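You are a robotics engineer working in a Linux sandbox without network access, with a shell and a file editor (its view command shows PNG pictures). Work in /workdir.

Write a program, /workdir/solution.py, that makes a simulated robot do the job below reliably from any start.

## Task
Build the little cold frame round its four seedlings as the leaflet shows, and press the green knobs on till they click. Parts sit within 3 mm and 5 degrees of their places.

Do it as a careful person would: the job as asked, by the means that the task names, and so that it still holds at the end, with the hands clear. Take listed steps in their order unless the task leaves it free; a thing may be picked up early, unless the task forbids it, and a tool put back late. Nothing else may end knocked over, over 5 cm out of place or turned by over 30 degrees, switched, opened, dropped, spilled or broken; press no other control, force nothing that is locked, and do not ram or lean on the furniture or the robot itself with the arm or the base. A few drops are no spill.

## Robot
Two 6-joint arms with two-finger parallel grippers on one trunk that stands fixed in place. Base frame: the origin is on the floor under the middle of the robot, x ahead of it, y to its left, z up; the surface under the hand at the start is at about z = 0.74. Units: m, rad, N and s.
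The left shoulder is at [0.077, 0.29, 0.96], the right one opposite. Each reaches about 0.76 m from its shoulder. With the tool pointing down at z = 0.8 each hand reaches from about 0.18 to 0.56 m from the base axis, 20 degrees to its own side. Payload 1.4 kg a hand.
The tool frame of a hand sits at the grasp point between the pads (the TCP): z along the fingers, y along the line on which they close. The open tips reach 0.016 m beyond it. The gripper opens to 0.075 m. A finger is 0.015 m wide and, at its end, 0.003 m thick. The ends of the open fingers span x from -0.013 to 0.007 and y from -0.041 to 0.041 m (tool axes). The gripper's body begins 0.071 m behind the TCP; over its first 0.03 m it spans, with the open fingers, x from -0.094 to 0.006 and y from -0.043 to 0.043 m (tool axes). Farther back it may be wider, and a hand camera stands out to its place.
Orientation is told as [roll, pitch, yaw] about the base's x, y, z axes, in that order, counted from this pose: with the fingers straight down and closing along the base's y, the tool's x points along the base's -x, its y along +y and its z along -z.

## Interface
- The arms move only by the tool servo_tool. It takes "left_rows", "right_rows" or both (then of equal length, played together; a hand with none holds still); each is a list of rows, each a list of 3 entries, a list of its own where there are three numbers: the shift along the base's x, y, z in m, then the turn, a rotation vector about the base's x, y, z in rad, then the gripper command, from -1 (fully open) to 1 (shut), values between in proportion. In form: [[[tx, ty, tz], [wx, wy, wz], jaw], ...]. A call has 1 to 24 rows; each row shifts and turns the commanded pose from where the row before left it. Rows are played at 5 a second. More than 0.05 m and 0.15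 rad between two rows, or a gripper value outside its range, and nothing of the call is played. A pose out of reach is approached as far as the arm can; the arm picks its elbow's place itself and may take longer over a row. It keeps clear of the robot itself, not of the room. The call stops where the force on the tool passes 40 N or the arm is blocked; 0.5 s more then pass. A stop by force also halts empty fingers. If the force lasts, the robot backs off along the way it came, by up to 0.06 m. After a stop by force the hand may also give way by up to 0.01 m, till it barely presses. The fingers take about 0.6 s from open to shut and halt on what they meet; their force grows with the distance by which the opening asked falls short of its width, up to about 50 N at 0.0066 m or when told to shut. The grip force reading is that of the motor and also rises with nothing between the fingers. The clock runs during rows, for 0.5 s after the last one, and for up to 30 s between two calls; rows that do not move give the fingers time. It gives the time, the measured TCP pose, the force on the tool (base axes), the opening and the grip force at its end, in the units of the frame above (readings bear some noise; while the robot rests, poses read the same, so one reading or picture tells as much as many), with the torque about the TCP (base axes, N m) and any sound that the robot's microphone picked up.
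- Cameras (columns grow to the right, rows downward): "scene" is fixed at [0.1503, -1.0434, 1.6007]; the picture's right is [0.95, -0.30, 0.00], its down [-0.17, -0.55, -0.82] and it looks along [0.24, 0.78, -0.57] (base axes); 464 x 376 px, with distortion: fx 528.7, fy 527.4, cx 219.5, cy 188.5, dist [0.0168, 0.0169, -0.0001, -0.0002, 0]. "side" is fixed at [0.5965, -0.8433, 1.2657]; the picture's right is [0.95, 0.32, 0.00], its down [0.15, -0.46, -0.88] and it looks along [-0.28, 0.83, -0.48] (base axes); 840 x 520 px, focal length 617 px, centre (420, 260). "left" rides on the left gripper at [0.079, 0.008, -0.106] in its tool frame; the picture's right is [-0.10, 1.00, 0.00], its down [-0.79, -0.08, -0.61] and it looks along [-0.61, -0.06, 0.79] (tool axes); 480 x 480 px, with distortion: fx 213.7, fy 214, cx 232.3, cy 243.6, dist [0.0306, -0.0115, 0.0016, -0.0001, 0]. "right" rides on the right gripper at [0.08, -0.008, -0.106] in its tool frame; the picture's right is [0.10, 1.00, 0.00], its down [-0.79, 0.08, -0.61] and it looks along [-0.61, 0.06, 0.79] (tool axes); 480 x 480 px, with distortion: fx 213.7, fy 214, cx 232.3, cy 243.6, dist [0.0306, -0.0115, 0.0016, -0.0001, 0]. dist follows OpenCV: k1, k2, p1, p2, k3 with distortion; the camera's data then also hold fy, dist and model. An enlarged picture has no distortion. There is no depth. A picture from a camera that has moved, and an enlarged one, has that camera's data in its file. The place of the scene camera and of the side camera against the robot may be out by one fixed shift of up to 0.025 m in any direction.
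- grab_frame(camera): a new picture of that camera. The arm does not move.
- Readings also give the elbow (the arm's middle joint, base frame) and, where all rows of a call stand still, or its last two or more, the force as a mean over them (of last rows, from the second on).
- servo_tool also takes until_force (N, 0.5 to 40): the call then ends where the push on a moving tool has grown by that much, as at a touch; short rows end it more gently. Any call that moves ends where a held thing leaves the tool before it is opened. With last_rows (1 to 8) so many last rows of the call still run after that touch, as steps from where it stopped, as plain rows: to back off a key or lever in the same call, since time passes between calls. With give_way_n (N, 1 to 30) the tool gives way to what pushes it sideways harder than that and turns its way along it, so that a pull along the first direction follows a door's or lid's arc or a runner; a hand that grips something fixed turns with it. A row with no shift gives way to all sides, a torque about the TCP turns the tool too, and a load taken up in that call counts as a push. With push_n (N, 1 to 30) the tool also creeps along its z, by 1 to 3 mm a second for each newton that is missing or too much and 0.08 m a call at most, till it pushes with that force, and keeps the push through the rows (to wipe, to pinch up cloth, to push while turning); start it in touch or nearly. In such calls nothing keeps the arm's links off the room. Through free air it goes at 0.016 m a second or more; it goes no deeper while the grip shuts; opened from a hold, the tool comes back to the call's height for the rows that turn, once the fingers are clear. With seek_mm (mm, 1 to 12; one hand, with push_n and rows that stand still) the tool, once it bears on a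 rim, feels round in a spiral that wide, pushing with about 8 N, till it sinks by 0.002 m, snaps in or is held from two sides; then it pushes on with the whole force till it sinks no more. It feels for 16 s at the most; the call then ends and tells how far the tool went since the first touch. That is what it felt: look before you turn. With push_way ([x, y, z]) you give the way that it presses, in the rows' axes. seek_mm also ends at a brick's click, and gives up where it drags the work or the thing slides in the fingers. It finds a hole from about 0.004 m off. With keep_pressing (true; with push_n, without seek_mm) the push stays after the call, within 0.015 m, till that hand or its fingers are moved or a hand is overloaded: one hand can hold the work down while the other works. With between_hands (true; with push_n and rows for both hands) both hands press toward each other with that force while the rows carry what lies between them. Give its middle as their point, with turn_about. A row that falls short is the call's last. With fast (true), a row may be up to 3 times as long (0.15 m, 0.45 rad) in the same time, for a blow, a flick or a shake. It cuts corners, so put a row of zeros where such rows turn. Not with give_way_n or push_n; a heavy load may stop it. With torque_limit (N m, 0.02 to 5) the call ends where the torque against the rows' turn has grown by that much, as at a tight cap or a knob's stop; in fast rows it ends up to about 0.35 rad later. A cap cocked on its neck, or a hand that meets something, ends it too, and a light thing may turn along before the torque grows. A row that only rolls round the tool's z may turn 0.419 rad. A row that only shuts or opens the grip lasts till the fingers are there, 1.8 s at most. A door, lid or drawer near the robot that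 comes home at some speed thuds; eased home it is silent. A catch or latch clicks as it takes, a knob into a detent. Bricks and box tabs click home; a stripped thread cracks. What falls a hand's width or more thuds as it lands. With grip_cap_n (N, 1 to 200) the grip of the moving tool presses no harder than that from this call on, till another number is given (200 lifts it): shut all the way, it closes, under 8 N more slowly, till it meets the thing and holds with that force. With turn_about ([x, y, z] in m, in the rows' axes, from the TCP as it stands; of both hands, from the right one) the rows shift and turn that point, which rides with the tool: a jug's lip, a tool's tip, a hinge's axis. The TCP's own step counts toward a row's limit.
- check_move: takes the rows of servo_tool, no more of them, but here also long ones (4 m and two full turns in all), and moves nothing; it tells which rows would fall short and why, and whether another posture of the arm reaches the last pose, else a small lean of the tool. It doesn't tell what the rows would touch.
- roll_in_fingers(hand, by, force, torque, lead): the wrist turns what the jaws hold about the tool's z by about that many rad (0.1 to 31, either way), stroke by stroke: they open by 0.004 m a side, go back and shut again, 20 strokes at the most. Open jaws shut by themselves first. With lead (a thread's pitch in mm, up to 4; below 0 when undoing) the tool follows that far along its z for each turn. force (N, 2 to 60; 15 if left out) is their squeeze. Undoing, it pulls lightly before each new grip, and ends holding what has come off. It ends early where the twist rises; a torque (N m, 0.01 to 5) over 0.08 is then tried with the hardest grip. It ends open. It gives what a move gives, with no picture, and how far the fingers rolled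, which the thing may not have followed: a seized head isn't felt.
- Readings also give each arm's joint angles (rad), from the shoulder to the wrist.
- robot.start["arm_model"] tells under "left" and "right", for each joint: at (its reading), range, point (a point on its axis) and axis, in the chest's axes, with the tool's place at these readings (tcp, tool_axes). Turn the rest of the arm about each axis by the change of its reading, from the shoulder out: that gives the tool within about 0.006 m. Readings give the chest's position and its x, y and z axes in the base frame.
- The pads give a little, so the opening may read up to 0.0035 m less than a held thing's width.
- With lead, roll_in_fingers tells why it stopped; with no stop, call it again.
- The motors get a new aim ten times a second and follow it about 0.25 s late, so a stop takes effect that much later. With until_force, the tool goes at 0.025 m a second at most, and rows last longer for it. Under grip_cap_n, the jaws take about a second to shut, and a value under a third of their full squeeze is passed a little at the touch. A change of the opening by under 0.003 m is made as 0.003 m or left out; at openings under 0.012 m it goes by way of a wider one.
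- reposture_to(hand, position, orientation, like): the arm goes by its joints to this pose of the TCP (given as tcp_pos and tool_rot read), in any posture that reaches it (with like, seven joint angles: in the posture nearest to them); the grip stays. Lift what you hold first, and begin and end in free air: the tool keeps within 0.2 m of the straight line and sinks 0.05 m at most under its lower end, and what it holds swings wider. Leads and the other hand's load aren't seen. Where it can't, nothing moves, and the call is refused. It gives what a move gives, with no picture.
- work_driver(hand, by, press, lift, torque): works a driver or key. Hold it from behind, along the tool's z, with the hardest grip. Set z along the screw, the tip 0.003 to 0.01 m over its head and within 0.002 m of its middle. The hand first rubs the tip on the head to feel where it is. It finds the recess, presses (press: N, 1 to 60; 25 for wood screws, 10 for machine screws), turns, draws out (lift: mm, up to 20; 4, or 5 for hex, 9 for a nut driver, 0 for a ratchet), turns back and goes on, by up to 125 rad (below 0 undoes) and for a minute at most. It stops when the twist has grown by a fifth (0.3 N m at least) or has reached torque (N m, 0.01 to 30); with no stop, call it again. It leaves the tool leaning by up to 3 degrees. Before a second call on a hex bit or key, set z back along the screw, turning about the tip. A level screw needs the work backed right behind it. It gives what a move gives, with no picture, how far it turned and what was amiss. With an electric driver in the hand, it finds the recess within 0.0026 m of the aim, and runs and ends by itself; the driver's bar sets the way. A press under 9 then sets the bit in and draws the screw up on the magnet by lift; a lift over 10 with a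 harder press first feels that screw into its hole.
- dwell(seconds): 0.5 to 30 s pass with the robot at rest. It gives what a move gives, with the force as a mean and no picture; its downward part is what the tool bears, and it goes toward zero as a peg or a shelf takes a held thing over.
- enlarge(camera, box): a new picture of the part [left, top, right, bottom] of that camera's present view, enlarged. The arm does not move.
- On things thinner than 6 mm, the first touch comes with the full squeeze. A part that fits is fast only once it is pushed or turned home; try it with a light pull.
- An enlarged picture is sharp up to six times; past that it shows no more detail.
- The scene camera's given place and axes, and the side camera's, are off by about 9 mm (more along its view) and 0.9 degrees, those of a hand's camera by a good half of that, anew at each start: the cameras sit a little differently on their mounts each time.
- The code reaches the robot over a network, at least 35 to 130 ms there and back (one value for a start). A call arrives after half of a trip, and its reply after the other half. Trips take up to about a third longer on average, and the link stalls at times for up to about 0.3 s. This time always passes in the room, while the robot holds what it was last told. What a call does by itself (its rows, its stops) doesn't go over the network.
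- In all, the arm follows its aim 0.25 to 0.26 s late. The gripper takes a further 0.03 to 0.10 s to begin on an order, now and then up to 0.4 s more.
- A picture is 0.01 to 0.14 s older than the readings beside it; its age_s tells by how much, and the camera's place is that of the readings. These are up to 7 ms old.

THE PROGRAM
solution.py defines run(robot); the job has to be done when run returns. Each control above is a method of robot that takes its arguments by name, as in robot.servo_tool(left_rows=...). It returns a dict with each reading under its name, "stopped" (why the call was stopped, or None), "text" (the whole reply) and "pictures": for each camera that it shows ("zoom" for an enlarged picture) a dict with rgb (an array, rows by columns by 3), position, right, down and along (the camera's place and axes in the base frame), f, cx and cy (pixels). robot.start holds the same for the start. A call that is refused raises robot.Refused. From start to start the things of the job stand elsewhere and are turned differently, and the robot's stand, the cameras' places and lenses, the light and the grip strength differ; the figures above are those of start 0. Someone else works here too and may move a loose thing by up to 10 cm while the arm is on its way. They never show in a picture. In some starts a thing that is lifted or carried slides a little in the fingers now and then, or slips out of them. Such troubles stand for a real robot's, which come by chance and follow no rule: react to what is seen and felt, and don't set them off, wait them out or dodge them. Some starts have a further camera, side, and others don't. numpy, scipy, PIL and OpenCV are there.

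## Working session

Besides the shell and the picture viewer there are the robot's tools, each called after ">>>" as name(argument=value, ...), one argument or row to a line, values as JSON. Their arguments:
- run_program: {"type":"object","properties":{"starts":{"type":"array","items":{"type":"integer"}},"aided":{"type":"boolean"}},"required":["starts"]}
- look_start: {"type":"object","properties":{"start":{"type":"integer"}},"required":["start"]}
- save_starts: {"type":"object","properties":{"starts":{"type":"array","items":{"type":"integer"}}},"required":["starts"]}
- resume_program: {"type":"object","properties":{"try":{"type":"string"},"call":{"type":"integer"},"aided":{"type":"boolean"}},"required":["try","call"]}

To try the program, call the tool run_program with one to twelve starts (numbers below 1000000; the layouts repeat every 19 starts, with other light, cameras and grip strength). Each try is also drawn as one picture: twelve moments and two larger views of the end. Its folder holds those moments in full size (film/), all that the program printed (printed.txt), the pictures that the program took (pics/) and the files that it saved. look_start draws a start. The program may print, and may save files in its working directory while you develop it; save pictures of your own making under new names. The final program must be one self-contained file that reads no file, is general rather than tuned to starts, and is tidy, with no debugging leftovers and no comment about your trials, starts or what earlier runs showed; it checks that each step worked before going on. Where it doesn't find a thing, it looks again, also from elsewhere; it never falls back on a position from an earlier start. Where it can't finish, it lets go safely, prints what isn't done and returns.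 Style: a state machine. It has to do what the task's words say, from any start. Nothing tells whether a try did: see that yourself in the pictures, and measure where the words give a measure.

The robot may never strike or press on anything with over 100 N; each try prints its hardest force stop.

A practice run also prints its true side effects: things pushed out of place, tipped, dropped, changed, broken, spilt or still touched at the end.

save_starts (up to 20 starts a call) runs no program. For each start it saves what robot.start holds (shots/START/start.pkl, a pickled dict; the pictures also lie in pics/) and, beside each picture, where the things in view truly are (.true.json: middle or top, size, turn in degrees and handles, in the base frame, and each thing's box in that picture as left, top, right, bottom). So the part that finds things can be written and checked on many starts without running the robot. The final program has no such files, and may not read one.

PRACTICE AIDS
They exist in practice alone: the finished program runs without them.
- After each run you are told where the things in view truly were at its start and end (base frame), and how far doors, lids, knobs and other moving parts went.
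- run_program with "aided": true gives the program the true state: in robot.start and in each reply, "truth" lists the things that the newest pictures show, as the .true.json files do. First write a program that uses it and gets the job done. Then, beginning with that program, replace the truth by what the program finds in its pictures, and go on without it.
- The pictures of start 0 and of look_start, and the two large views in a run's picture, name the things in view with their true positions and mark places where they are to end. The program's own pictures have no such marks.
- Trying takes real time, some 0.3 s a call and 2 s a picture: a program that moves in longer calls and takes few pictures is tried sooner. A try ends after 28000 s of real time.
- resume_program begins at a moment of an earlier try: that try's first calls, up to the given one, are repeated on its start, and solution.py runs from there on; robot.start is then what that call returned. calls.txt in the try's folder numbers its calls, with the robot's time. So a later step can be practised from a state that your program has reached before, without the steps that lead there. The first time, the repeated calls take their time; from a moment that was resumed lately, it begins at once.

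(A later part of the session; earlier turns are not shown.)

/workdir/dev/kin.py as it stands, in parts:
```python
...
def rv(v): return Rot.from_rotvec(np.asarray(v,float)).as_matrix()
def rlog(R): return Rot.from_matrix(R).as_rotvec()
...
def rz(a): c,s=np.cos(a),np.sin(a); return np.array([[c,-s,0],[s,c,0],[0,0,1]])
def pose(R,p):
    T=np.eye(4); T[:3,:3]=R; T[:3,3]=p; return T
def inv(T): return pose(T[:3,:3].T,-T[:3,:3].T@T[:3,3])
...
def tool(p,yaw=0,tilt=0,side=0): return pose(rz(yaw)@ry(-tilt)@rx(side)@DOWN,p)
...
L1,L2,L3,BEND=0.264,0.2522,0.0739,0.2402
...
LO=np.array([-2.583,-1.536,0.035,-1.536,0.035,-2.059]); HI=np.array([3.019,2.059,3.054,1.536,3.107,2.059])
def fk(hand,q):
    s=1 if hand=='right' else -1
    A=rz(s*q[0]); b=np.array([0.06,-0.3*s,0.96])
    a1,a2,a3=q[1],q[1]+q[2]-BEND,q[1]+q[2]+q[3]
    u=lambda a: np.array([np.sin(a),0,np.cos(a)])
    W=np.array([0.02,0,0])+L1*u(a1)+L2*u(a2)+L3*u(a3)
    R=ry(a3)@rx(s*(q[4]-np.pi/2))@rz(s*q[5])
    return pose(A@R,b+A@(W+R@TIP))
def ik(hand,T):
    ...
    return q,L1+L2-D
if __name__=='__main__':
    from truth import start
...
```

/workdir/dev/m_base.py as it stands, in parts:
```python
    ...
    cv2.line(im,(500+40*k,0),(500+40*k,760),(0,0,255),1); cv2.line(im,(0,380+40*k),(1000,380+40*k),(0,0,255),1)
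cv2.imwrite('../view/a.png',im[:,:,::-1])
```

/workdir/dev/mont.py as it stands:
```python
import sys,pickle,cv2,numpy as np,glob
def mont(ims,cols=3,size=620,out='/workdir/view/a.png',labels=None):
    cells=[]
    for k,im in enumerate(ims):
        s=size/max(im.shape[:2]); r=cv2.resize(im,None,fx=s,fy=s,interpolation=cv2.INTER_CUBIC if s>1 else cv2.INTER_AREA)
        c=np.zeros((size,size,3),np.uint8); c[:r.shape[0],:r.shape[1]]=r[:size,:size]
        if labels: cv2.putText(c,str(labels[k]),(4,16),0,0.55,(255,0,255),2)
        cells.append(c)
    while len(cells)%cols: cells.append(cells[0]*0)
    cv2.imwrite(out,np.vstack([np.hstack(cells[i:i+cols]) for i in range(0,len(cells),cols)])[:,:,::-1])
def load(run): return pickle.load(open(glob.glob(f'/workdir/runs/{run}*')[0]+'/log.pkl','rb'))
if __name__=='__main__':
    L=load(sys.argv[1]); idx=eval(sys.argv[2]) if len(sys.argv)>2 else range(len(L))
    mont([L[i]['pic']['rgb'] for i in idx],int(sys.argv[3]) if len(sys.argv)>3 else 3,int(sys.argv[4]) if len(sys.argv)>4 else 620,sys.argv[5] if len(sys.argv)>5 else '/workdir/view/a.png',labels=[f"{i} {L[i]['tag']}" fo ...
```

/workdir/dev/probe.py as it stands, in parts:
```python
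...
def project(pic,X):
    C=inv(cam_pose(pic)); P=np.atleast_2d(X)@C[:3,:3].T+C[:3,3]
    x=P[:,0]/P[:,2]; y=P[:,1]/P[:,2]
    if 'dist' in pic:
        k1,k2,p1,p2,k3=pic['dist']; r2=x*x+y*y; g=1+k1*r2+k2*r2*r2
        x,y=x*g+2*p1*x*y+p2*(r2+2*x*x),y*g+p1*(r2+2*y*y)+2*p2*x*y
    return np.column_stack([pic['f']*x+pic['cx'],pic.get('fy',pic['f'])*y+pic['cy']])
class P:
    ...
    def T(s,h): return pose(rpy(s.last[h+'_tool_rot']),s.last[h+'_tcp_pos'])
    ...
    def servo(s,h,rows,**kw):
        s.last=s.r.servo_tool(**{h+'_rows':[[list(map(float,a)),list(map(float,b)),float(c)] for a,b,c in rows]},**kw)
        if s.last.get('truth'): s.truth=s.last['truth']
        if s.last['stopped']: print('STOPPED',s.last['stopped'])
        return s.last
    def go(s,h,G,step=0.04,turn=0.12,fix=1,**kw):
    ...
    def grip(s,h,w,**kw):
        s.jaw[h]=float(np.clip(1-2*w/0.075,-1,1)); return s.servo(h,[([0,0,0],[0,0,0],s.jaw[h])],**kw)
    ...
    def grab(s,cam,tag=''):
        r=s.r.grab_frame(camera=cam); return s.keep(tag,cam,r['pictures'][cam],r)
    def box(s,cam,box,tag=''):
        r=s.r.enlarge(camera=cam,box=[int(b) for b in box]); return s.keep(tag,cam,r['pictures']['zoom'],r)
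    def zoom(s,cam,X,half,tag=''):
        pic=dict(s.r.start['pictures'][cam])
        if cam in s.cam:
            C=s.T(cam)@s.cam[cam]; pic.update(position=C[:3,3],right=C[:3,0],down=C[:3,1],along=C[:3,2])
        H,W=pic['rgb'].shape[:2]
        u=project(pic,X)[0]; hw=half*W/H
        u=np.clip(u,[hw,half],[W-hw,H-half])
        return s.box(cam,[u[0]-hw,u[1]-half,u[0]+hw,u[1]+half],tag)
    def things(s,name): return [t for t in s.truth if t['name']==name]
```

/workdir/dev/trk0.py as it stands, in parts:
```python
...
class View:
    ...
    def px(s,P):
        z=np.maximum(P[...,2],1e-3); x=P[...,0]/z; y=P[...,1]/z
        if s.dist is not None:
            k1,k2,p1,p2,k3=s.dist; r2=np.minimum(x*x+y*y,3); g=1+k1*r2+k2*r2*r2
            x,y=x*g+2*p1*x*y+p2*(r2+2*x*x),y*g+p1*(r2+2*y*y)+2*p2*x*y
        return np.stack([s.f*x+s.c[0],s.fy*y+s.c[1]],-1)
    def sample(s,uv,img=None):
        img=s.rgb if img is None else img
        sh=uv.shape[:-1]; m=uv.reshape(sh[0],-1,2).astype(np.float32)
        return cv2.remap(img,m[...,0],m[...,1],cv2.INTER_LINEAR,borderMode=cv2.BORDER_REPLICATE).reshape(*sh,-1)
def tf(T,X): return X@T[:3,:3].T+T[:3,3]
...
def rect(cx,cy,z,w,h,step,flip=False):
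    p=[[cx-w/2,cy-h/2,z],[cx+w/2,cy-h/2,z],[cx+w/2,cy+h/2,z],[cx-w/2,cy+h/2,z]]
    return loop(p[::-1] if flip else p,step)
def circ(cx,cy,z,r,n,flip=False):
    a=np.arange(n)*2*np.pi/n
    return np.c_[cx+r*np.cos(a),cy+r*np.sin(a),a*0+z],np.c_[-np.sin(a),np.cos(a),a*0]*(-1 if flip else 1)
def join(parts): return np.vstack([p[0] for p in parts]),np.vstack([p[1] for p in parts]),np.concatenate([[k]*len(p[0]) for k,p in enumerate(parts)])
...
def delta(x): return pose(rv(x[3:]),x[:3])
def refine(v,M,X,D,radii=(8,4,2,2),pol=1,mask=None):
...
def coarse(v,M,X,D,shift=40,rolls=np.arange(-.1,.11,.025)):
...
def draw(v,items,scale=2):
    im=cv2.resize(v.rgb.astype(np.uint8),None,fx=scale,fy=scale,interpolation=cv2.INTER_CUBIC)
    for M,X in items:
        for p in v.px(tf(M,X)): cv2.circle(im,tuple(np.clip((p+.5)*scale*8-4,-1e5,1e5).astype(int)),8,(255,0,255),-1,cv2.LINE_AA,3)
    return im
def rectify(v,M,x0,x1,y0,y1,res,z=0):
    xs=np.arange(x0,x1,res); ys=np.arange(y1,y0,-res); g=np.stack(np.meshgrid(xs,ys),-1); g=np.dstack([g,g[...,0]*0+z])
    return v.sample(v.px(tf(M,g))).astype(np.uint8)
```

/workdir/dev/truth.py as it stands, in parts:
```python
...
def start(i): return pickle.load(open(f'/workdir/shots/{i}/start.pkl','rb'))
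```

View /workdir/view/a.png

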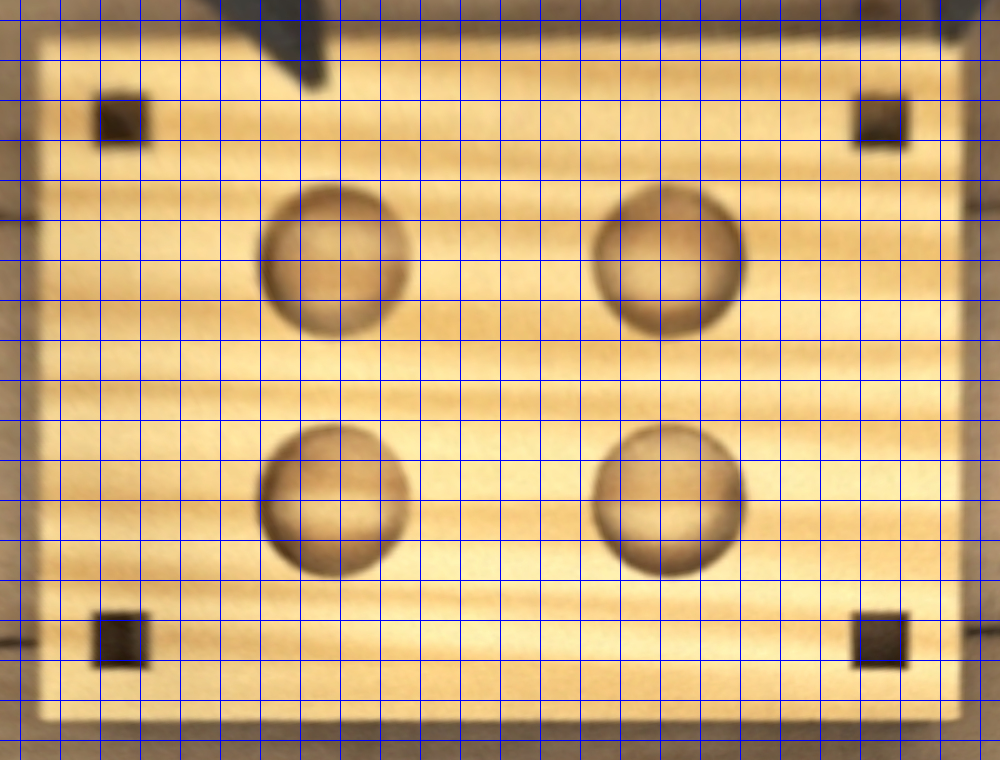

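```bash
cd /workdir/dev; cat > m_cal.py <<'EOF'
from trk0 import *; from mont import *
np.set_printoptions(precision=2,suppress=True,linewidth=170)
parts=[rect(0,0,0,.23,.17,.004)]+[rect(a*.095,b*.065,0,.014,.014,.002,True) for a in(-1,1) for b in(-1,1)]+[circ(a*.042,b*.03,0,.01925,30,True) for a in(-1,1) for b in(-1,1)]
X,D,g=join(parts); out=[]; ims=[]
for run,B in (('006_start6',pose(rz(0),[0.388,-0.001,0.762])),('006_start7',pose(rz(np.radians(-84)),[0.357,0.051,0.762]))):
    L=load(run); res=[]
    for e in L:
        if e['tag'] not in('cal','calfull','base'): continue
        v=View(e['pic']); M0=inv(v.T)@B
        M=coarse(v,M0,X[::3],D[::3],shift=int(v.f*0.11)); M,r,ok,n,P=refine(v,M,X,D,(10,6,4,2,2))
        good=(abs(r)<.5)&ok
        C=B@inv(M); h=e['cam']
        mm=r*P[:,2]/v.f*1000
        res.append([np.median(mm[ok&(g==0)]),np.median(mm[ok&(g>0)&(g<5)]),np.median(mm[ok&(g>4)])])
        if h in('left','right'):
            q=np.array(e['read'][h+'_joint angles'])[[0,1,3,4,5,6]]
            out.append(dict(run=run,h=h,q=q,C=C,C0=v.T,good=good.mean(),tag=e['tag'],B=B))
        if len(out)%4==0 or h not in('left','right'): print(h,'%.2f %.2f f%.0f'%(good.mean(),np.median(abs(r[ok])),v.f),(C[:3,3]-v.T[:3,3])*1000,np.degrees(rlog(C[:3,:3]@v.T[:3,:3].T)),q)
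        ims.append(draw(v,[(M,X)],1))
    print('radial residual mm',np.nanmedian(res,0))
pickle.dump(out,open('cal.pkl','wb')); mont(ims[::9][:12],4,400)
EOF
time python3 m_cal.py 2>&1 | grep -v Warn
```

```text
left 0.77 0.09 f409 [11.65  3.42 -4.43] [ 0.83  2.36 -0.06] [0.81 0.1  1.84 0.99 1.91 0.55]
left 0.86 0.12 f472 [ 13.79  10.61 -11.39] [1.73 2.09 0.48] [1.01 0.33 1.57 1.11 1.77 1.82]
left 0.84 0.14 f468 [  3.29  -4.54 -10.32] [ 1.    2.48 -0.18] [ 0.78  0.1   1.57  1.09  1.54 -1.01]
left 0.70 0.09 f565 [ 9.47 -1.03 -4.6 ] [-0.62  2.05  0.47] [0.33 0.01 1.84 1.21 1.42 0.19]
left 0.92 0.07 f526 [ -1.34 -10.13  -6.49] [-1.19  2.14  0.28] [ 0.13 -0.15  1.76  1.44  1.02 -1.51]
left 0.81 0.14 f480 [ 9.65  3.63 -5.19] [-0.59  1.96  0.41] [ 0.35 -0.22  2.08  1.29  1.45  0.9 ]
right 0.83 0.19 f478 [ -2.49   8.46 -12.04] [ 0.84 -1.34 -2.25] [1.01 0.28 1.36 1.33 1.43 0.34]
right 0.95 0.07 f214 [  0.72   0.21 -10.56] [ 0.15 -2.24 -2.21] [ 0.38 -0.14  1.94  1.31  1.55  0.75]
right 0.74 0.15 f502 [ -3.48   7.75 -11.13] [ 1.25 -1.77 -1.86] [ 0.78  0.4   1.42  1.3   1.7  -0.64]
right 0.84 0.14 f453 [ 2.12  6.93 -7.37] [ 1.83 -1.63 -1.61] [ 0.68  0.02  1.95  0.78  1.82 -0.32]
right 0.87 0.12 f416 [ 0.63  7.97 -8.73] [ 0.19 -1.26 -1.82] [ 0.35  0.49  1.29  1.22  1.2  -0.38]
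right 0.92 0.08 f553 [ 3.72  7.22 -3.87] [ 1.93 -1.48 -1.48] [ 0.59 -0.72  2.41  0.85  1.67 -0.31]
scene 1.00 0.06 f1199 [ 20.35 -12.48  -4.74] [ 0.21 -0.21  0.22] [ 0.43 -0.13  2.01  1.28  1.26 -1.15]
side 0.84 0.12 f2062 [  5.04  -3.36 -15.82] [ 0.43 -0.25 -0.28] [ 0.43 -0.13  2.01  1.28  1.26 -1.15]
radial residual mm [0.   0.36 0.15]
left 0.87 0.09 f615 [11.4   8.55 -0.43] [ 0.42  3.22 -3.76] [ 0.53  0.28  1.34  1.44  1.69 -0.95]
left 0.88 0.08 f614 [ 7.2  10.37  0.4 ] [-0.86  2.29 -3.67] [ 0.2   0.33  1.36  1.37  1.51 -0.84]
left 0.92 0.09 f627 [ 9.15  6.96 -3.22] [-0.32  1.7  -3.89] [ 0.26  0.07  1.58  1.27  1.39 -1.21]
left 0.97 0.10 f214 [-0.75  5.47  9.25] [-1.14  2.71 -3.46] [0.34 0.23 1.64 1.41 1.44 0.87]
left 0.95 0.09 f577 [11.04  6.43 -2.59] [ 0.76  1.85 -3.85] [ 0.52 -0.61  2.17  1.26  1.51 -1.23]
left 0.86 0.08 f573 [11.43  7.27 -0.63] [ 1.18  2.71 -3.98] [ 0.65 -0.21  1.9   1.25  1.66 -1.01]
right 0.81 0.10 f547 [-0.82 -1.26 -5.24] [-0.79  0.99  0.82] [ 0.52  0.02  1.8   0.82  1.34 -0.94]
right 0.75 0.14 f440 [-0.61 -3.05 -3.87] [-1.13  0.74  0.79] [ 0.91  0.36  1.53  1.07  1.47 -0.49]
right 0.84 0.10 f726 [-0.99 -1.02 -5.37] [-0.79  0.87  1.02] [ 0.67 -0.41  2.09  1.11  1.57 -0.78]
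right 0.79 0.13 f529 [-1.18 -2.6  -2.43] [-0.41  1.01  0.45] [ 0.56  0.61  1.1   1.39  1.25 -0.9 ]
right 0.87 0.09 f454 [ 3.13 -1.87 -5.96] [-1.66  0.51  0.61] [1.29 0.6  1.1  1.43 1.93 0.25]
right 0.97 0.06 f214 [-0.73 -0.23 -4.34] [-0.86  1.04  0.85] [ 0.72  0.55  1.04  1.36  1.81 -0.2 ]
right 0.69 0.09 f618 [-0.13 -0.82 -5.54] [-0.91  1.01  1.12] [ 0.69 -0.13  1.89  0.97  1.78 -0.49]
scene 0.99 0.06 f1110 [ 8.17  2.18 -5.4 ] [-0.24  0.04  0.38] [ 0.69 -0.13  1.89  0.97  1.78 -0.49]
side 0.70 0.05 f1868 [ 8.17 -3.73 -9.92] [ 0.45 -0.23  0.29] [ 0.69 -0.13  1.89  0.97  1.78 -0.49]
radial residual mm [0.   0.22 0.06]
real	0m24.627s
user	0m24.293s
sys	0m1.450s
```

```bash
cd /workdir/dev; sed -i 's/,.014,.014,.002,True/,.0146,.0146,.002,True/; s/0,.01925,30/0,.0194,30/' m_cal.py; python3 m_cal.py 2>&1 | grep radial; cat > m_err.py <<'EOF'
from trk0 import *; import pickle
from scipy.optimize import least_squares
np.set_printoptions(precision=2,suppress=True,linewidth=170)
out=pickle.load(open('cal.pkl','rb'))
def moments(q):
    a1,a2,a3=q[1],q[1]+q[2]-BEND,q[1]+q[2]+q[3]
    m4=0.17*np.sin(a3)*0.9; m3=m4+np.sin(a2)*0.252*1.9; m2=m3+np.sin(a1)*0.264*3
    return np.array([m2,m3,m4])*9.81
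for run in ('006_start6','006_start7'):
  for h in('left','right'):
    E=[e for e in out if e['run']==run and e['h']==h and e['tag']=='cal']
    M0=[inv(fk(h,e['q']))@e['C0'] for e in E]; print('mount scatter',np.std([m[:3,3] for m in M0],0)*1000,np.degrees(np.std([rlog(m[:3,:3]@M0[0][:3,:3].T) for m in M0],0)))
    Mm=pose(Rot.from_matrix([m[:3,:3] for m in M0]).mean().as_matrix(),np.mean([m[:3,3] for m in M0],0))
    for mode in (0,1):
        def f(x,raw=False):
            r=[]
            for e in E:
                q=e['q']+x[:6]
                if mode: q=q+np.r_[0,x[15:18]*moments(e['q'])*.01,0,0]
                C=fk(h,q)@Mm@delta(x[6:12]); Cm=e['B']@delta([x[12],x[13],0,0,0,x[14]])@inv(e['B'])@e['C']
                X=inv(C)@e['B'][:,3]; Xm=inv(Cm)@e['B'][:,3]
                r.append(np.r_[C[:3,:3]@(X-Xm)[:3]*1000,np.degrees(rlog(Cm[:3,:3]@C[:3,:3].T))])
            r=np.array(r)
            if raw: return r
            return np.r_[(r/[1,1,1,.3,.3,.3]).ravel(),x/np.r_[[.05]*6,[.004]*3,[.008]*3,.0004,.0004,.005,[1]*3]]
        s=least_squares(f,np.zeros(18),loss='soft_l1'); r=f(s.x,True)
        print(run,h,mode,'rms',np.sqrt((r**2).mean(0)),'off deg',np.degrees(s.x[:6]),'mount',s.x[6:9]*1000,np.degrees(s.x[9:12]),'comp',s.x[15:])
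    if run=='006_start6' and h=='left': print(np.c_[r,[e['q'] for e in E]])
EOF
python3 m_err.py
```

```text
radial residual mm [0.   0.07 0.01]
radial residual mm [-0.01 -0.04 -0.06]
mount scatter [0.27 0.3  0.31] [0.05 0.06 0.1 ]
006_start6 left 0 rms [1.03 1.29 1.03 0.3  0.22 0.17] off deg [-1.17  0.35  0.38  1.53 -1.5  -0.32] mount [-0.94  1.16 10.61] [-0.19 -0.01  0.04] comp [0. 0. 0.]
006_start6 left 1 rms [0.79 1.44 1.01 0.28 0.17 0.17] off deg [-1.3   0.78 -1.26  2.07 -1.47 -0.37] mount [-0.58 -0.8  12.45] [-0.22 -0.01  0.03] comp [-0.02  0.23  0.82]
[[ 0.16  1.43  0.03  0.54  0.02 -0.06  0.44  0.51  1.25  1.25  1.09 -1.22]
 [ 0.87  1.96 -0.44  0.49  0.12  0.18  0.49  0.41  1.48  0.99  1.2  -1.44]
 [ 0.14  1.48 -1.58  0.23 -0.03 -0.06  0.97  0.    1.96  0.82  1.78  0.16]
 [-1.8  -1.42 -0.14  0.07 -0.07 -0.23  0.81  0.1   1.84  0.99  1.91  0.55]
 [ 0.6   2.86 -0.98  0.52 -0.16  0.08  1.2   0.31  1.54  1.17  1.89 -0.19]
 [-0.4  -1.2   0.02  0.23 -0.06 -0.12  0.42 -0.01  1.62  1.43  1.49 -1.32]
 [-0.21  1.59 -0.36  0.37 -0.21  0.03  1.01  0.33  1.57  1.11  1.77  1.82]
 [-1.17  0.23 -0.2   0.35 -0.05 -0.13  0.5   0.15  1.43  1.44  1.39  0.1 ]
 [ 0.32 -2.22  1.62 -0.   -0.26 -0.23  0.28 -0.06  2.02  0.64  1.31 -0.58]
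 [ 0.22 -0.62 -0.36 -0.08 -0.28 -0.02  0.99 -0.32  2.2   0.88  2.04  1.23]
 [ 0.06 -0.68  0.09  0.27 -0.17 -0.13  0.78  0.1   1.57  1.09  1.54 -1.01]
 [ 2.07 -0.44  1.03  0.18  0.05  0.13  0.07  0.58  1.17  1.39  1.05 -1.59]
 [ 0.17  1.27 -0.56  0.1  -0.18  0.04  0.84 -0.2   2.    1.04  1.55  0.95]
 [ 0.14 -0.47  0.55  0.1  -0.1   0.15  0.33  0.01  1.84  1.21  1.42  0.19]
 [ 0.39  1.3  -0.91  0.41 -0.25 -0.33  0.74  0.1   1.85  1.03  1.24  0.04]
 [ 1.08 -1.85  2.07  0.05 -0.26  0.01  0.19  0.24  1.54  1.37  1.26  0.74]
 [-0.22 -0.57 -0.94  0.08 -0.28  0.18  1.13  0.31  1.54  1.45  2.13  1.46]
 [-0.16 -0.77 -0.08  0.2  -0.13 -0.13  0.13 -0.15  1.76  1.44  1.02 -1.51]
 [ 0.89  1.74 -0.39  0.19 -0.15  0.42  0.86  0.16  1.76  1.23  1.84  1.  ]
 [-0.25 -1.76  1.3   0.37  0.08 -0.15  0.35  0.71  0.92  1.43  1.38 -1.55]
 [-0.4  -0.85  0.73  0.08 -0.24 -0.08  0.35 -0.22  2.08  1.29  1.45  0.9 ]
 [ 0.89 -1.61  2.42 -0.07 -0.14  0.2   0.41  0.3   1.47  1.26  1.59  0.59]]
mount scatter [0.23 0.19 0.2 ] [0.07 0.06 0.05]
006_start6 right 0 rms [0.83 0.85 1.12 0.21 0.26 0.14] off deg [ 0.23  0.01  0.85 -2.34  0.36  2.04] mount [-3.7   0.42  6.24] [-0.45 -0.24 -0.02] comp [0. 0. 0.]
006_start6 right 1 rms [0.89 0.75 0.77 0.22 0.26 0.14] off deg [ 0.42 -1.25  1.88 -2.8   0.33  2.05] mount [-3.93  1.11  5.54] [-0.41 -0.27 -0.03] comp [ 0.17 -0.03  0.57]
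mount scatter [0.26 0.21 0.21] [0.1  0.07 0.07]
006_start7 left 0 rms [1.22 1.46 1.1  0.35 0.25 0.15] off deg [-1.1   0.25  0.28  2.25 -2.05 -3.77] mount [-2.23 -2.16 -4.03] [0.19 0.31 0.5 ] comp [0. 0. 0.]
006_start7 left 1 rms [1.03 1.61 1.12 0.37 0.22 0.15] off deg [-1.29  0.47 -2.    2.84 -2.02 -3.86] mount [-1.59 -4.04 -1.11] [0.19 0.31 0.46] comp [-0.01  0.46  0.95]
mount scatter [0.3  0.22 0.16] [0.08 0.08 0.06]
006_start7 right 0 rms [1.03 1.61 1.05 0.27 0.19 0.15] off deg [-0.68  0.5   0.66  0.37 -0.34 -1.06] mount [ 4.82 -0.01  1.  ] [-0.32 -0.02 -0.17] comp [0. 0. 0.]
006_start7 right 1 rms [1.   1.52 1.09 0.24 0.17 0.16] off deg [-0.6   0.13 -0.18  0.45 -0.3  -1.  ] mount [ 4.79 -0.21  1.4 ] [-0.28 -0.02 -0.17] comp [ 0.06  0.32 -0.04]
```

```bash
cd /workdir/dev; cat > m_err2.py <<'EOF'
from trk0 import *; import pickle
from scipy.optimize import least_squares
np.set_printoptions(precision=2,suppress=True,linewidth=170)
out=pickle.load(open('cal.pkl','rb'))
def moments(q):
    a1,a2,a3=q[1],q[1]+q[2]-BEND,q[1]+q[2]+q[3]
    m4=0.17*np.sin(a3)*0.9; m3=m4+np.sin(a2)*0.252*1.9; m2=m3+np.sin(a1)*0.264*3
    return np.array([m2,m3,m4])*9.81
for run in ('006_start6','006_start7'):
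  for h in('left','right'):
    E=[e for e in out if e['run']==run and e['h']==h and e['tag']=='cal']
    for a,b in zip(E,E[1:]): b['s']=np.tanh((b['q']-a['q'])/.02)
    E=E[1:]
    M0=[inv(fk(h,e['q']))@e['C0'] for e in E]
    Mm=pose(Rot.from_matrix([m[:3,:3] for m in M0]).mean().as_matrix(),np.mean([m[:3,3] for m in M0],0))
    for mode in (0,1,2,3):
        def f(x,raw=False):
            r=[]
            for e in E:
                q=e['q']+x[:6]+np.r_[0,x[15:18]*moments(e['q'])*.01,0,0]
                if mode==1: q=q+x[18:24]*e['s']
                if mode==3: q=q+x[18:24]*(e['q']-[.5,0,1.6,1.2,1.57,0])
                C=fk(h,q)@Mm@delta(x[6:12]); Cm=e['B']@delta([x[12],x[13],0,0,0,x[14]])@inv(e['B'])@e['C']
                if mode>=2: C=pose(np.eye(3),[0,0,.96])@pose(rv([x[24],x[25],0]),[0,0,x[26]-.0])@pose(np.eye(3),[0,0,-.96])@C
                X=inv(C)@e['B'][:,3]; Xm=inv(Cm)@e['B'][:,3]
                r.append(np.r_[C[:3,:3]@(X-Xm)[:3]*1000,np.degrees(rlog(Cm[:3,:3]@C[:3,:3].T))])
            r=np.array(r)
            if raw: return r
            return np.r_[(r/[.5,.5,.5,.1,.1,.1]).ravel(),x/np.r_[[.05]*6,[.004]*3,[.008]*3,.0004,.0004,.005,[1]*3,[.02]*6,.02,.02,.005]]
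        s=least_squares(f,np.zeros(27),loss='soft_l1'); r=f(s.x,True)
        print(run[-1],h,mode,'rms',np.sqrt((r**2).mean(0)),'mount',s.x[6:9]*1000,'comp',s.x[15:18],'bl',np.degrees(s.x[18:24]),np.degrees(s.x[24:26]))
EOF
python3 m_err2.py
```

```text
6 left 0 rms [0.98 1.25 1.21 0.21 0.12 0.18] mount [-0.43 -0.11 11.52] comp [0.04 0.21 0.86] bl [0. 0. 0. 0. 0. 0.] [0. 0.]
6 left 1 rms [0.88 1.02 1.25 0.22 0.13 0.18] mount [-0.5  -0.63 11.5 ] comp [0.03 0.22 0.93] bl [-0.14 -0.01  0.02 -0.01 -0.01 -0.04] [0. 0.]
6 left 2 rms [0.73 0.91 0.47 0.09 0.09 0.16] mount [ 0.11  0.49 10.83] comp [ 0.03 -0.07  0.7 ] bl [0. 0. 0. 0. 0. 0.] [ 0.35 -0.65]
6 left 3 rms [0.71 0.9  0.46 0.07 0.08 0.16] mount [ 0.08 -0.73 12.29] comp [0.01 0.04 1.1 ] bl [-0.11  0.16  0.14  0.3  -0.42  0.05] [ 0.18 -0.88]
6 right 0 rms [0.7  0.74 0.88 0.17 0.16 0.15] mount [-3.82  0.28  7.35] comp [ 0.13 -0.07  0.79] bl [0. 0. 0. 0. 0. 0.] [0. 0.]
6 right 1 rms [0.59 0.5  0.92 0.17 0.13 0.11] mount [-3.9  -1.09  8.22] comp [ 0.09 -0.06  0.64] bl [-0.11 -0.03 -0.   -0.05 -0.09 -0.05] [0. 0.]
6 right 2 rms [0.59 0.64 0.37 0.09 0.11 0.12] mount [-4.63  1.28  7.04] comp [0.11 0.2  0.29] bl [-0. -0.  0.  0. -0. -0.] [-0.32 -0.4 ]
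6 right 3 rms [0.61 0.67 0.4  0.06 0.08 0.11] mount [-4.65 -0.64  9.08] comp [0.12 0.02 0.31] bl [ 0.11 -0.08 -0.06 -0.41 -0.6   0.08] [-0.09 -0.71]
7 left 0 rms [0.94 1.47 1.34 0.32 0.15 0.16] mount [-1.78 -3.99 -2.52] comp [ 0.03 -0.01  1.28] bl [0. 0. 0. 0. 0. 0.] [0. 0.]
7 left 1 rms [0.94 1.44 1.35 0.29 0.16 0.15] mount [-1.78 -2.66 -3.65] comp [0.05 0.4  0.89] bl [-0.06 -0.05  0.    0.05  0.07  0.01] [0. 0.]
7 left 2 rms [0.8  1.   0.25 0.1  0.04 0.13] mount [-1.2  -1.79 -5.58] comp [0.05 0.42 0.29] bl [-0.  0. -0.  0.  0.  0.] [ 0.39 -0.86]
7 left 3 rms [0.71 0.89 0.23 0.09 0.05 0.11] mount [-1.51 -2.59 -4.59] comp [-0.11  0.46  0.27] bl [-0.16  0.46 -0.18 -0.11 -0.66 -0.04] [ 0.23 -1.14]
7 right 0 rms [0.96 1.31 1.2  0.19 0.13 0.17] mount [ 4.77 -0.14  0.47] comp [0.11 0.29 0.18] bl [0. 0. 0. 0. 0. 0.] [0. 0.]
7 right 1 rms [0.81 0.92 1.11 0.2  0.12 0.17] mount [ 4.8  -1.32  1.26] comp [ 0.08  0.79 -0.22] bl [-0.18 -0.12 -0.1  -0.05 -0.   -0.12] [0. 0.]
7 right 2 rms [0.83 0.86 0.64 0.09 0.1  0.11] mount [4.17 0.65 0.45] comp [ 0.04 -0.09  0.22] bl [-0. -0. -0.  0. -0.  0.] [-0.37 -0.81]
7 right 3 rms [0.72 0.75 0.59 0.06 0.08 0.11] mount [ 3.87 -1.29  2.42] comp [0.06 0.13 0.3 ] bl [-0.24 -0.11  0.03  0.11 -0.71  0.03] [-0.08 -1.03]
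```

```bash
cd /workdir/dev; cat > m_fr.py <<'EOF'
from trk0 import *; from mont import *
np.set_printoptions(precision=2,suppress=True,linewidth=160)
L=load('005')
def ruler(im,x0,y1,res,step=0.005):
    im=im.copy()
    for k in range(-60,60):
        x=int(round((k*step-x0)/res)); y=int(round((y1-k*step)/res)); l=14 if k%2==0 else 7
        cv2.line(im,(x,0),(x,l),(255,0,255),1); cv2.line(im,(0,y),(l,y),(255,0,255),1)
        if k%2==0: cv2.putText(im,str(int(round(k*step*1000))),(x-8,26),0,.4,(255,0,255)); cv2.putText(im,str(int(round(k*step*1000))),(16,y+4),0,.4,(255,0,255))
    return im
def prof(v,M,a,b,z=0,w=0.004):
    a=np.array([*a,z]);b=np.array([*b,z]); Ln=np.linalg.norm(b-a); t=np.arange(0,Ln,2e-5); d=(b-a)/Ln; e=np.cross(d,[0,0,1])
    g=v.sample(v.px(tf(M,a+t[:,None,None]*d+np.linspace(-w/2,w/2,9)[None,:,None]*e))).mean((1,2))
    from scipy.ndimage import gaussian_filter1d as G
    dg=G(g,10,order=1)*50; k=[i for i in range(1,len(t)-1) if abs(dg[i])>=abs(dg[i-1]) and abs(dg[i])>abs(dg[i+1]) and abs(dg[i])>12]
    return [(round(float((a+t[i]*d)@abs(d))*1000,2),int(dg[i])) for i in k]
if __name__=='__main__':
    B=pose(rz(np.radians(-89)),[0.275,0.298,0.756])
    v=View(L[12]['pic']); X,D,g=join([rect(0,0,0,.22,.16,.003)]+[circ(a*.095,b*.065,0,.0048,12,True) for a in(-1,1) for b in(-1,1)])
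    M=coarse(v,inv(v.T)@B,X,D); M,r,ok,n,P=refine(v,M,X,D,(12,8,4,2,2)); print(np.median(abs(r[ok])),np.median((r*P[:,2]/v.f*1000)[g>0]))
    im=ruler(rectify(v,M,-.12,.12,-.09,.09,.00025),-.12,.09,.00025); C=B@inv(M)
    print('cam',inv(M)[:3,3]*1000)
    print(prof(v,M,(-.115,0),(.115,0)));print(prof(v,M,(.04,-.085),(.04,.085))); print(prof(v,M,(-.115,.065),(.115,.065),w=.001))
    for i in(13,14):
        v2=View(L[i]['pic']); print(i,prof(v2,M,(-.115,0.02),(.115,0.02)),prof(v2,M,(-.06,0),(-.06,.09)),prof(v2,M,(-.115,.065),(-.05,.065),w=.001))
    B=pose(rz(np.radians(-91)),[0.277,-0.185,0.744])
    v=View(L[9]['pic']); X,D,g=join([rect(0,0,0,.071,.102,.002)])
    M=coarse(v,inv(v.T)@B,X,D,60); M,r,ok,n,P=refine(v,M,X,D,(12,8,4,2,2)); print('lid',np.median(abs(r[ok])),inv(M)[:3,3]*1000)
    print(prof(v,M,(-.04,-.03),(.04,-.03)));print(prof(v,M,(.02,-.06),(.02,.06)))
    im2=ruler(rectify(v,M,-.045,.045,-.06,.06,.00025*2/3),-.045,.06,.00025*2/3)
    cv2.imwrite('../view/a.png',np.hstack([im[:720],im2[:720]])[:,:,::-1])
EOF
python3 m_fr.py
```

```text
0.03004511326237943 -0.45716541473550554
cam [-13.75 -43.27 251.55]
[(-110.04, 110), (-80.72, -90), (-79.4, 52), (-77.06, 13), (-75.98, 12), (-74.52, -85), (-72.3, -12), (-13.18, 88), (-11.02, -15), (-8.08, 76), (7.98, -41), (12.56, -91), (73.84, 75), (76.46, -14), (78.92, -40), (80.68, 111), (110.02, -105)]
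[(-80.0, 161), (-51.94, -105), (-50.8, 17), (-48.86, 26), (-46.7, -140), (11.0, -54), (12.5, 36), (13.9, 18), (41.34, 37), (44.68, 54), (49.8, -15), (51.74, 44), (80.02, -92)]
[(-109.98, 93), (-99.42, -103), (-90.5, 105), (90.66, -111), (99.18, 110), (110.06, -82)]
13 [(-13.18, 205), (-10.3, -31), (-8.12, 161), (7.88, -50), (12.4, -177)] [(12.18, -63), (13.08, -50), (13.9, 57), (15.32, 31), (41.68, 34), (45.06, 99), (49.98, -32), (52.0, 94)] []
14 [(-114.46, -14), (-109.6, 178), (-81.02, -126), (-78.96, 26), (-78.42, 27), (-74.68, -123), (-72.28, -39)] [(41.68, 39), (45.1, 113), (49.12, -15), (50.0, -31), (52.02, 105), (80.06, -216)] [(-110.02, 200), (-99.62, -192), (-90.4, 224)]
lid 0.06250619560566727 [ 14.73 -53.82 178.04]
[(-35.5, 171), (-29.12, -168), (29.14, 155), (35.5, -165)]
[(-51.0, 171), (-44.72, -184), (14.32, -16), (44.72, 70), (51.0, -88)]
```

View /workdir/view/a.png

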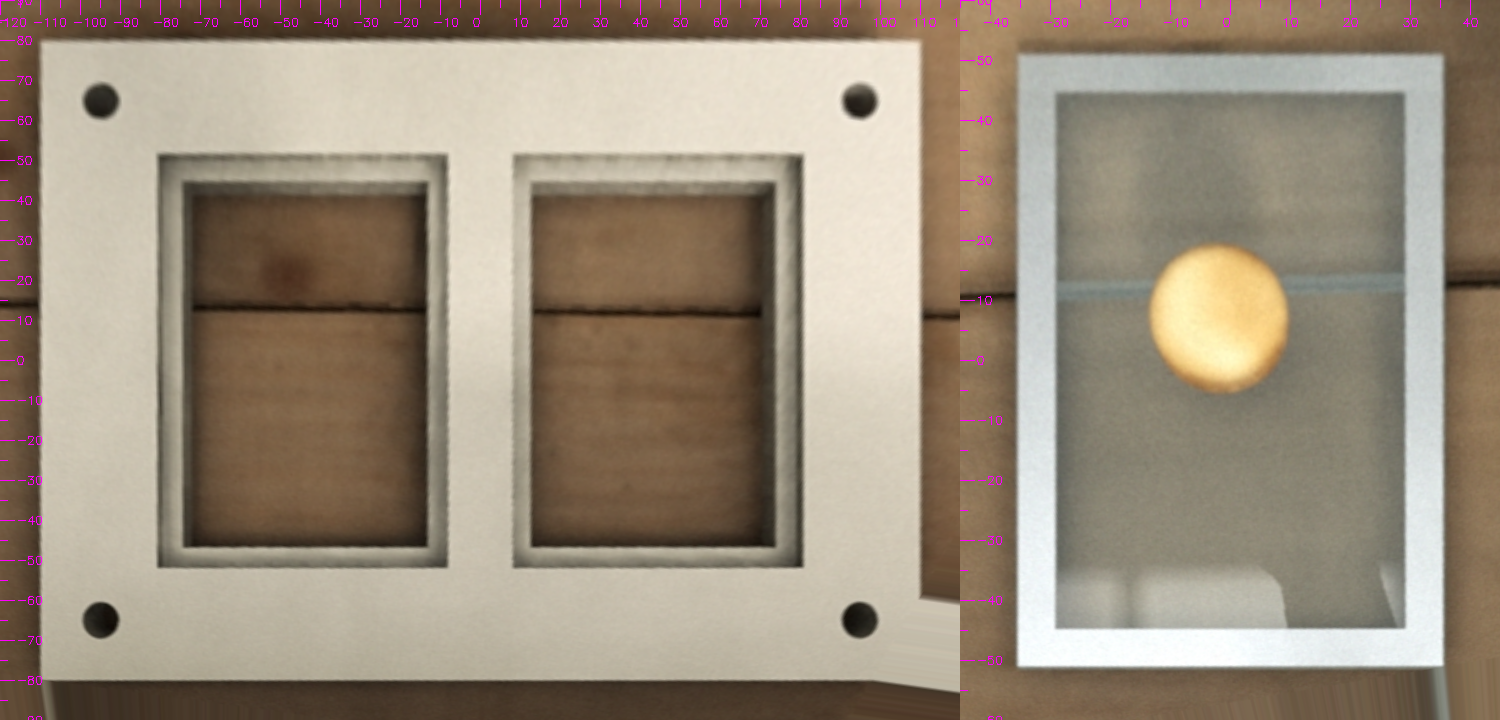

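```bash
cd /workdir/dev
cat > probe2.py <<'EOF'
from probe import *
from trk0 import *
from scipy.optimize import least_squares
BX,BD,_=join([rect(0,0,0,.23,.17,.004)]+[rect(a*.095,b*.065,0,.0146,.0146,.002,True) for a in(-1,1) for b in(-1,1)]+[circ(a*.042,b*.03,0,.0194,30,True) for a in(-1,1) for b in(-1,1)])
SH=pose(np.eye(3),[0,0,.96])
class Q(P):
    def __init__(s,robot):
        super().__init__(robot); s.x={h:np.zeros(15) for h in s.jaw}
        s.home={'left':tool([0.25,0.45,1.0],yaw=0.6),'right':tool([0.25,-0.45,1.0],yaw=-0.6)}
        b=s.things('frame base')[0]; s.B=pose(rz(np.radians(b['yaw'])),np.array(b['centre'])+[0,0,0.011])
    def true(s,h,q=None,x=None):
        x=s.x[h] if x is None else x; q=s.q(h) if q is None else q
        return SH@pose(rv([x[12],x[13],0]),[0,0,x[14]])@inv(SH)@fk(h,q+x[:6])
    def tcam(s,h,q=None,x=None):
        x=s.x[h] if x is None else x
        return s.true(h,q,x)@s.cam[h]@delta(x[6:12])
    def read(s,h,G):
        x=s.x[h]; q,m=ik(h,inv(SH@pose(rv([x[12],x[13],0]),[0,0,x[14]])@inv(SH))@G); q=q-x[:6]
        if m<0 or (q<LO).any() or (q>HI).any(): print('UNREACHABLE',h,q,m)
        return fk(h,q)
    def tgo(s,h,G,**kw): return s.go(h,s.read(h,G),**kw)
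    def jgo(s,h,G):
        q=ik(h,s.read(h,G))[0]; q0=s.q(h); N=int(max(abs(q-q0).max()/0.1,1))+1; rows=[]; T=s.T(h)
        for k in range(1,N+1):
            X=fk(h,q0+(q-q0)*k/N); d=X[:3,3]-T[:3,3]; w=rlog(X[:3,:3]@T[:3,:3].T); k=int(max(np.linalg.norm(d)/.048,np.linalg.norm(w)/.145))+1
            rows+=[(d/k,w/k,s.jaw[h])]*k; T=X
        for i in range(0,len(rows),24): s.servo(h,rows[i:i+24])
    def keep(s,tag,cam,pic,r):
        pic['est']={h:(s.true(h),s.tcam(h)) for h in s.jaw}
        return super().keep(tag,cam,pic,r)
    def tzoom(s,h,X,half,tag=''):
        pic=dict(s.r.start['pictures'][h]); C=s.tcam(h); pic.update(position=C[:3,3],right=C[:3,0],down=C[:3,1],along=C[:3,2])
        u=np.clip(project(pic,X)[0],half,480-half); return s.box(h,[*(u-half),*(u+half)],tag)
    def calibrate(s,h,N=7):
        rng=np.random.default_rng(1); B=s.B; corners=tf(B,np.array([[x,y,0] for x in(-.115,.115) for y in(-.085,.085)])); cand=[]
        while len(cand)<60:
            G=tool(B[:3,3]+rng.uniform([-.15,-.2,.17],[.15,.2,.25]),yaw=rng.uniform(-2.2,2.2),tilt=rng.uniform(-.3,.6),side=rng.uniform(-.4,.4))
            q,m=ik(h,G); C=G@s.cam[h]
            if m<0.005 or (q<LO+.08).any() or (q>HI-.08).any() or C[2,3]<0.95: continue
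            pic=dict(s.r.start['pictures'][h]); pic.update(position=C[:3,3],right=C[:3,0],down=C[:3,1],along=C[:3,2]); u=project(pic,corners)
            if u.min()<15 or u[:,0].max()>465 or u[:,1].max()>290 or u[:,1].mean()>225: continue
            cand.append((q,G,u))
        ch=[cand[0]]
        while len(ch)<N: ch.append(max(cand,key=lambda c:min(np.linalg.norm((c[0]-d[0])*[2,2,2,2,2,.7]) for d in ch)))
        obs=[]
        for q,G,u in sorted(ch,key=lambda c:c[0][5]):
            s.jgo(h,G); c=(u.min(0)+u.max(0))/2; half=min((u.max(0)-u.min(0)).max()/2+25,240); c=np.clip(c,half,480-half)
            v=View(s.box(h,[*(c-half),*(c+half)],'cal')); M=coarse(v,inv(s.tcam(h))@B,BX[::3],BD[::3],shift=int(v.f*0.11)); M,r,ok,n,_=refine(v,M,BX,BD,(10,6,4,2,2))
            if (ok&(abs(r)<.5)).mean()>.6: obs.append((s.q(h),M))
        def f(x,raw=False):
            r=[]
            for q,M in obs:
                E=inv(B)@s.tcam(h,q,x)@M; r.append(np.r_[E[:3,3]*1000,np.degrees(rlog(E[:3,:3]))])
            if raw: return np.array(r)
            return np.r_[(np.array(r)/[.8,.8,.8,.15,.15,.25]).ravel(),x/np.r_[[.03]*6,[.005]*3,[.006]*3,.01,.01,.003]]
        s.x[h]=least_squares(f,np.zeros(15)).x; print(h,len(obs),'rms',np.sqrt((f(s.x[h],True)**2).mean(0)),s.x[h])
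        s.jgo(h,s.home[h])
EOF
cat > ../solution.py <<'EOF'
import sys; sys.path.insert(0,'/workdir/dev')
from probe2 import *
def run(robot):
    p=Q(robot)
    for h in p.home: p.jgo(h,p.home[h])
    for h in p.home: p.calibrate(h)
    # fingers against the base
    for h in p.home:
        p.jgo(h,tool([0.30,0.02,0.93])); p.tgo(h,tool([0.29,0.02,0.83]))
        for w in (0.075,0.04,0.02,0):
            p.grip(h,w); p.box(h,[140,170,340,370],f'fing {h} {w}'); print(p.last[h+'_width'])
        p.grab(h,'shut'); p.grip(h,.075); p.grab(h,'open'); p.tgo(h,tool([0.29,0.02,0.95])); p.jgo(h,p.home[h])
    h='right'
    t=p.things('corner post')[1]; c=np.array(t['centre']); G=tool([c[0],c[1],0.842],yaw=np.radians(t['yaw']-90),tilt=0.15); U=G.copy(); U[2,3]+=.07
    p.grip(h,.04); p.jgo(h,U); p.tzoom(h,c+[0,0,.01],80,'post above'); p.tgo(h,G); p.tzoom(h,c,100,'post at'); r=p.grip(h,0); print('post',r['right_width'],r['right_grasp_force'])
    U[2,3]+=.03; p.tgo(h,U,step=.015); p.tzoom(h,c+[0,0,.09],100,'post held')
    X=np.array([0.36,0.0,0.99]); L='left'
    p.jgo(h,tool(X,tilt=0.15))
    for yaw in(0,-0.8,1.57):
        p.jgo(h,tool(X,tilt=0.15,yaw=yaw)); p.zoom('side',X-[0,0,.02],55,'post side'); p.zoom('scene',X-[0,0,.02],45,'post scene')
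        p.zoom('side',X+[0,0,.07],110,'gripper side')
    p.jgo(h,U); p.tgo(h,tool([c[0],c[1],0.87],yaw=np.radians(t['yaw']-90),tilt=0.15)); p.tzoom(h,[c[0],c[1],.77],45,'rack socket')
    p.tgo(h,U); p.jgo(h,tool([0.4,-0.2,1.0]))
    p.zoom('side',[0.495,-0.2,0.8],70,'rack')
    h=L
    t=p.things('long pane')[0]; c=np.array(t['centre']); G=tool([c[0],c[1],0.828],yaw=np.radians(t['yaw']+180)); U=G.copy(); U[2,3]+=.05
    p.grip(h,.025); p.jgo(h,tool([.4,.3,.98],yaw=1.5)); p.jgo(h,U); p.tzoom(h,c,140,'pane above'); p.tgo(h,G); p.tzoom(h,c,140,'pane at'); r=p.grip(h,0); print('pane',r['left_width'],r['left_grasp_force'])
    U[2,3]+=.07; p.tgo(h,U,step=.015); p.tzoom(h,c+[0,0,.09],140,'pane held'); p.zoom('side',[.48,.32,.78],60,'rack')
    X=np.array([0.36,0.2,0.99])
    for yaw in(1.0,0.3,-0.5):
        p.jgo(h,tool(X,yaw=yaw)); p.zoom('side',X-[0,0,.03],90,'pane side');p.zoom('scene',X-[0,0,.03],70,'pane scene')
    p.zoom('side',[0.45,.18,.75],20,'knob'); p.grab('side'); p.grab('scene')
EOF
```

```text
(no output)
```

>>> run_program(
  starts=[2],
  aided=true,
)

```text
start 2: the program ran to its end; ended at 147 s after 123 calls; force stops 0; side effects: frame post is still touched; frame pane is still touched; picture: runs/007_start2/film.png
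truly, at the start (base frame, m): frame base middle [0.355, 0.015, 0.751], turned -91.0 degrees; potted seedling middle [0.616, -0.165, 0.776], turned 34.0 degrees; potted seedling middle [0.415, -0.152, 0.776], turned 13.0 degrees; potted seedling middle [0.361, -0.423, 0.776], turned 114.0 degrees; potted seedling middle [0.385, -0.286, 0.776], turned -63.0 degrees; corner post middle [0.496, -0.118, 0.814], turned 179.0 degrees; corner post middle [0.495, -0.174, 0.814], turned 89.0 degrees; corner post middle [0.494, -0.23, 0.814], turned 179.0 degrees; corner post middle [0.494, -0.286, 0.814], turned 89.0 degrees; short pane middle [0.426, 0.301, 0.791], turned -73.0 degrees; short pane middle [0.465, 0.312, 0.791], turned -73.0 degrees; long pane middle [0.503, 0.324, 0.791], turned -73.0 degrees; long pane middle [0.541, 0.335, 0.791], turned -73.0 degrees; top frame middle [0.275, 0.298, 0.748], turned -89.0 degrees; frame lid middle [0.277, -0.185, 0.755], turned -91.0 degrees; frame lid middle [0.283, -0.312, 0.755], turned -97.0 degrees
truly, at the end (base frame, m): frame base middle [0.355, 0.015, 0.751], turned -91.0 degrees; potted seedling middle [0.616, -0.165, 0.776], turned 34.0 degrees; potted seedling middle [0.415, -0.152, 0.776], turned 13.0 degrees; potted seedling middle [0.361, -0.423, 0.776], turned 114.0 degrees; potted seedling middle [0.385, -0.286, 0.776], turned -63.0 degrees; corner post middle [0.496, -0.118, 0.814], turned 179.0 degrees; corner post middle [0.399, -0.199, 0.976], turned 90.0 degrees; corner post middle [0.494, -0.23, 0.814], turned 179.0 degrees; corner post middle [0.494, -0.286, 0.814], turned 89.0 degrees; short pane middle [0.427, 0.301, 0.791], turned -73.0 degrees; short pane middle [0.466, 0.312, 0.791],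 turned -73.0 degrees; long pane middle [0.367, 0.196, 0.953], turned 152.0 degrees; long pane middle [0.542, 0.336, 0.791], turned -73.0 degrees; top frame middle [0.275, 0.298, 0.748], turned -89.0 degrees; frame lid middle [0.277, -0.185, 0.755], turned -91.0 degrees; frame lid middle [0.283, -0.312, 0.755], turned -97.0 degrees
left 7 rms [1.2131 1.9157 1.2961 0.2071 0.0829 0.2828] [ 0.0017  0.0261 -0.0181  0.0268  0.0285 -0.0332  0.0037 -0.0019 -0.0001 -0.0135  0.0059  0.0054 -0.0023 -0.0071  0.0005]
right 7 rms [0.655  0.6374 0.6651 0.0906 0.1627 0.1767] [ 0.0149  0.0073  0.0055 -0.017   0.0284 -0.0272 -0.0029  0.0026  0.0018  0.0002 -0.0017 -0.002  -0.0056 -0.0129 -0.0016]
0.075
0.04
0.02
0.0
0.075
0.04
0.02
0.0
post 0.0214 57.4
UNREACHABLE right [0.7206 0.6502 0.8965 1.5996 1.6796 1.5623] 0.02798556040266814
UNREACHABLE right [0.2355 0.5164 1.0966 1.5439 1.5338 0.2775] 0.047168665157996226
pane 0.003 57.3
```

```bash
cd /workdir/dev; python3 -c "
from mont import *
L=load('007'); print([(i,e['tag']) for i,e in enumerate(L)][14:])
I=[20,23,26,27,28,29,32,35,38,40,41,42]
mont([L[i]['pic']['rgb'] for i in I],4,470,labels=[f'{i} '+L[i]['tag'] for i in I])
I=[31,34,37,43,44,46,48,50]
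mont([L[i]['pic']['rgb'] for i in I],4,470,'../view/b.png',labels=[f'{i} '+L[i]['tag'] for i in I])
"
```

```text
[(14, 'fing left 0.075'), (15, 'fing left 0.04'), (16, 'fing left 0.02'), (17, 'fing left 0'), (18, 'shut'), (19, 'open'), (20, 'fing right 0.075'), (21, 'fing right 0.04'), (22, 'fing right 0.02'), (23, 'fing right 0'), (24, 'shut'), (25, 'open'), (26, 'post above'), (27, 'post at'), (28, 'post held'), (29, 'post side'), (30, 'post scene'), (31, 'gripper side'), (32, 'post side'), (33, 'post scene'), (34, 'gripper side'), (35, 'post side'), (36, 'post scene'), (37, 'gripper side'), (38, 'rack socket'), (39, 'rack'), (40, 'pane above'), (41, 'pane at'), (42, 'pane held'), (43, 'rack'), (44, 'pane side'), (45, 'pane scene'), (46, 'pane side'), (47, 'pane scene'), (48, 'pane side'), (49, 'pane scene'), (50, 'knob'), (51, ''), (52, '')]
```

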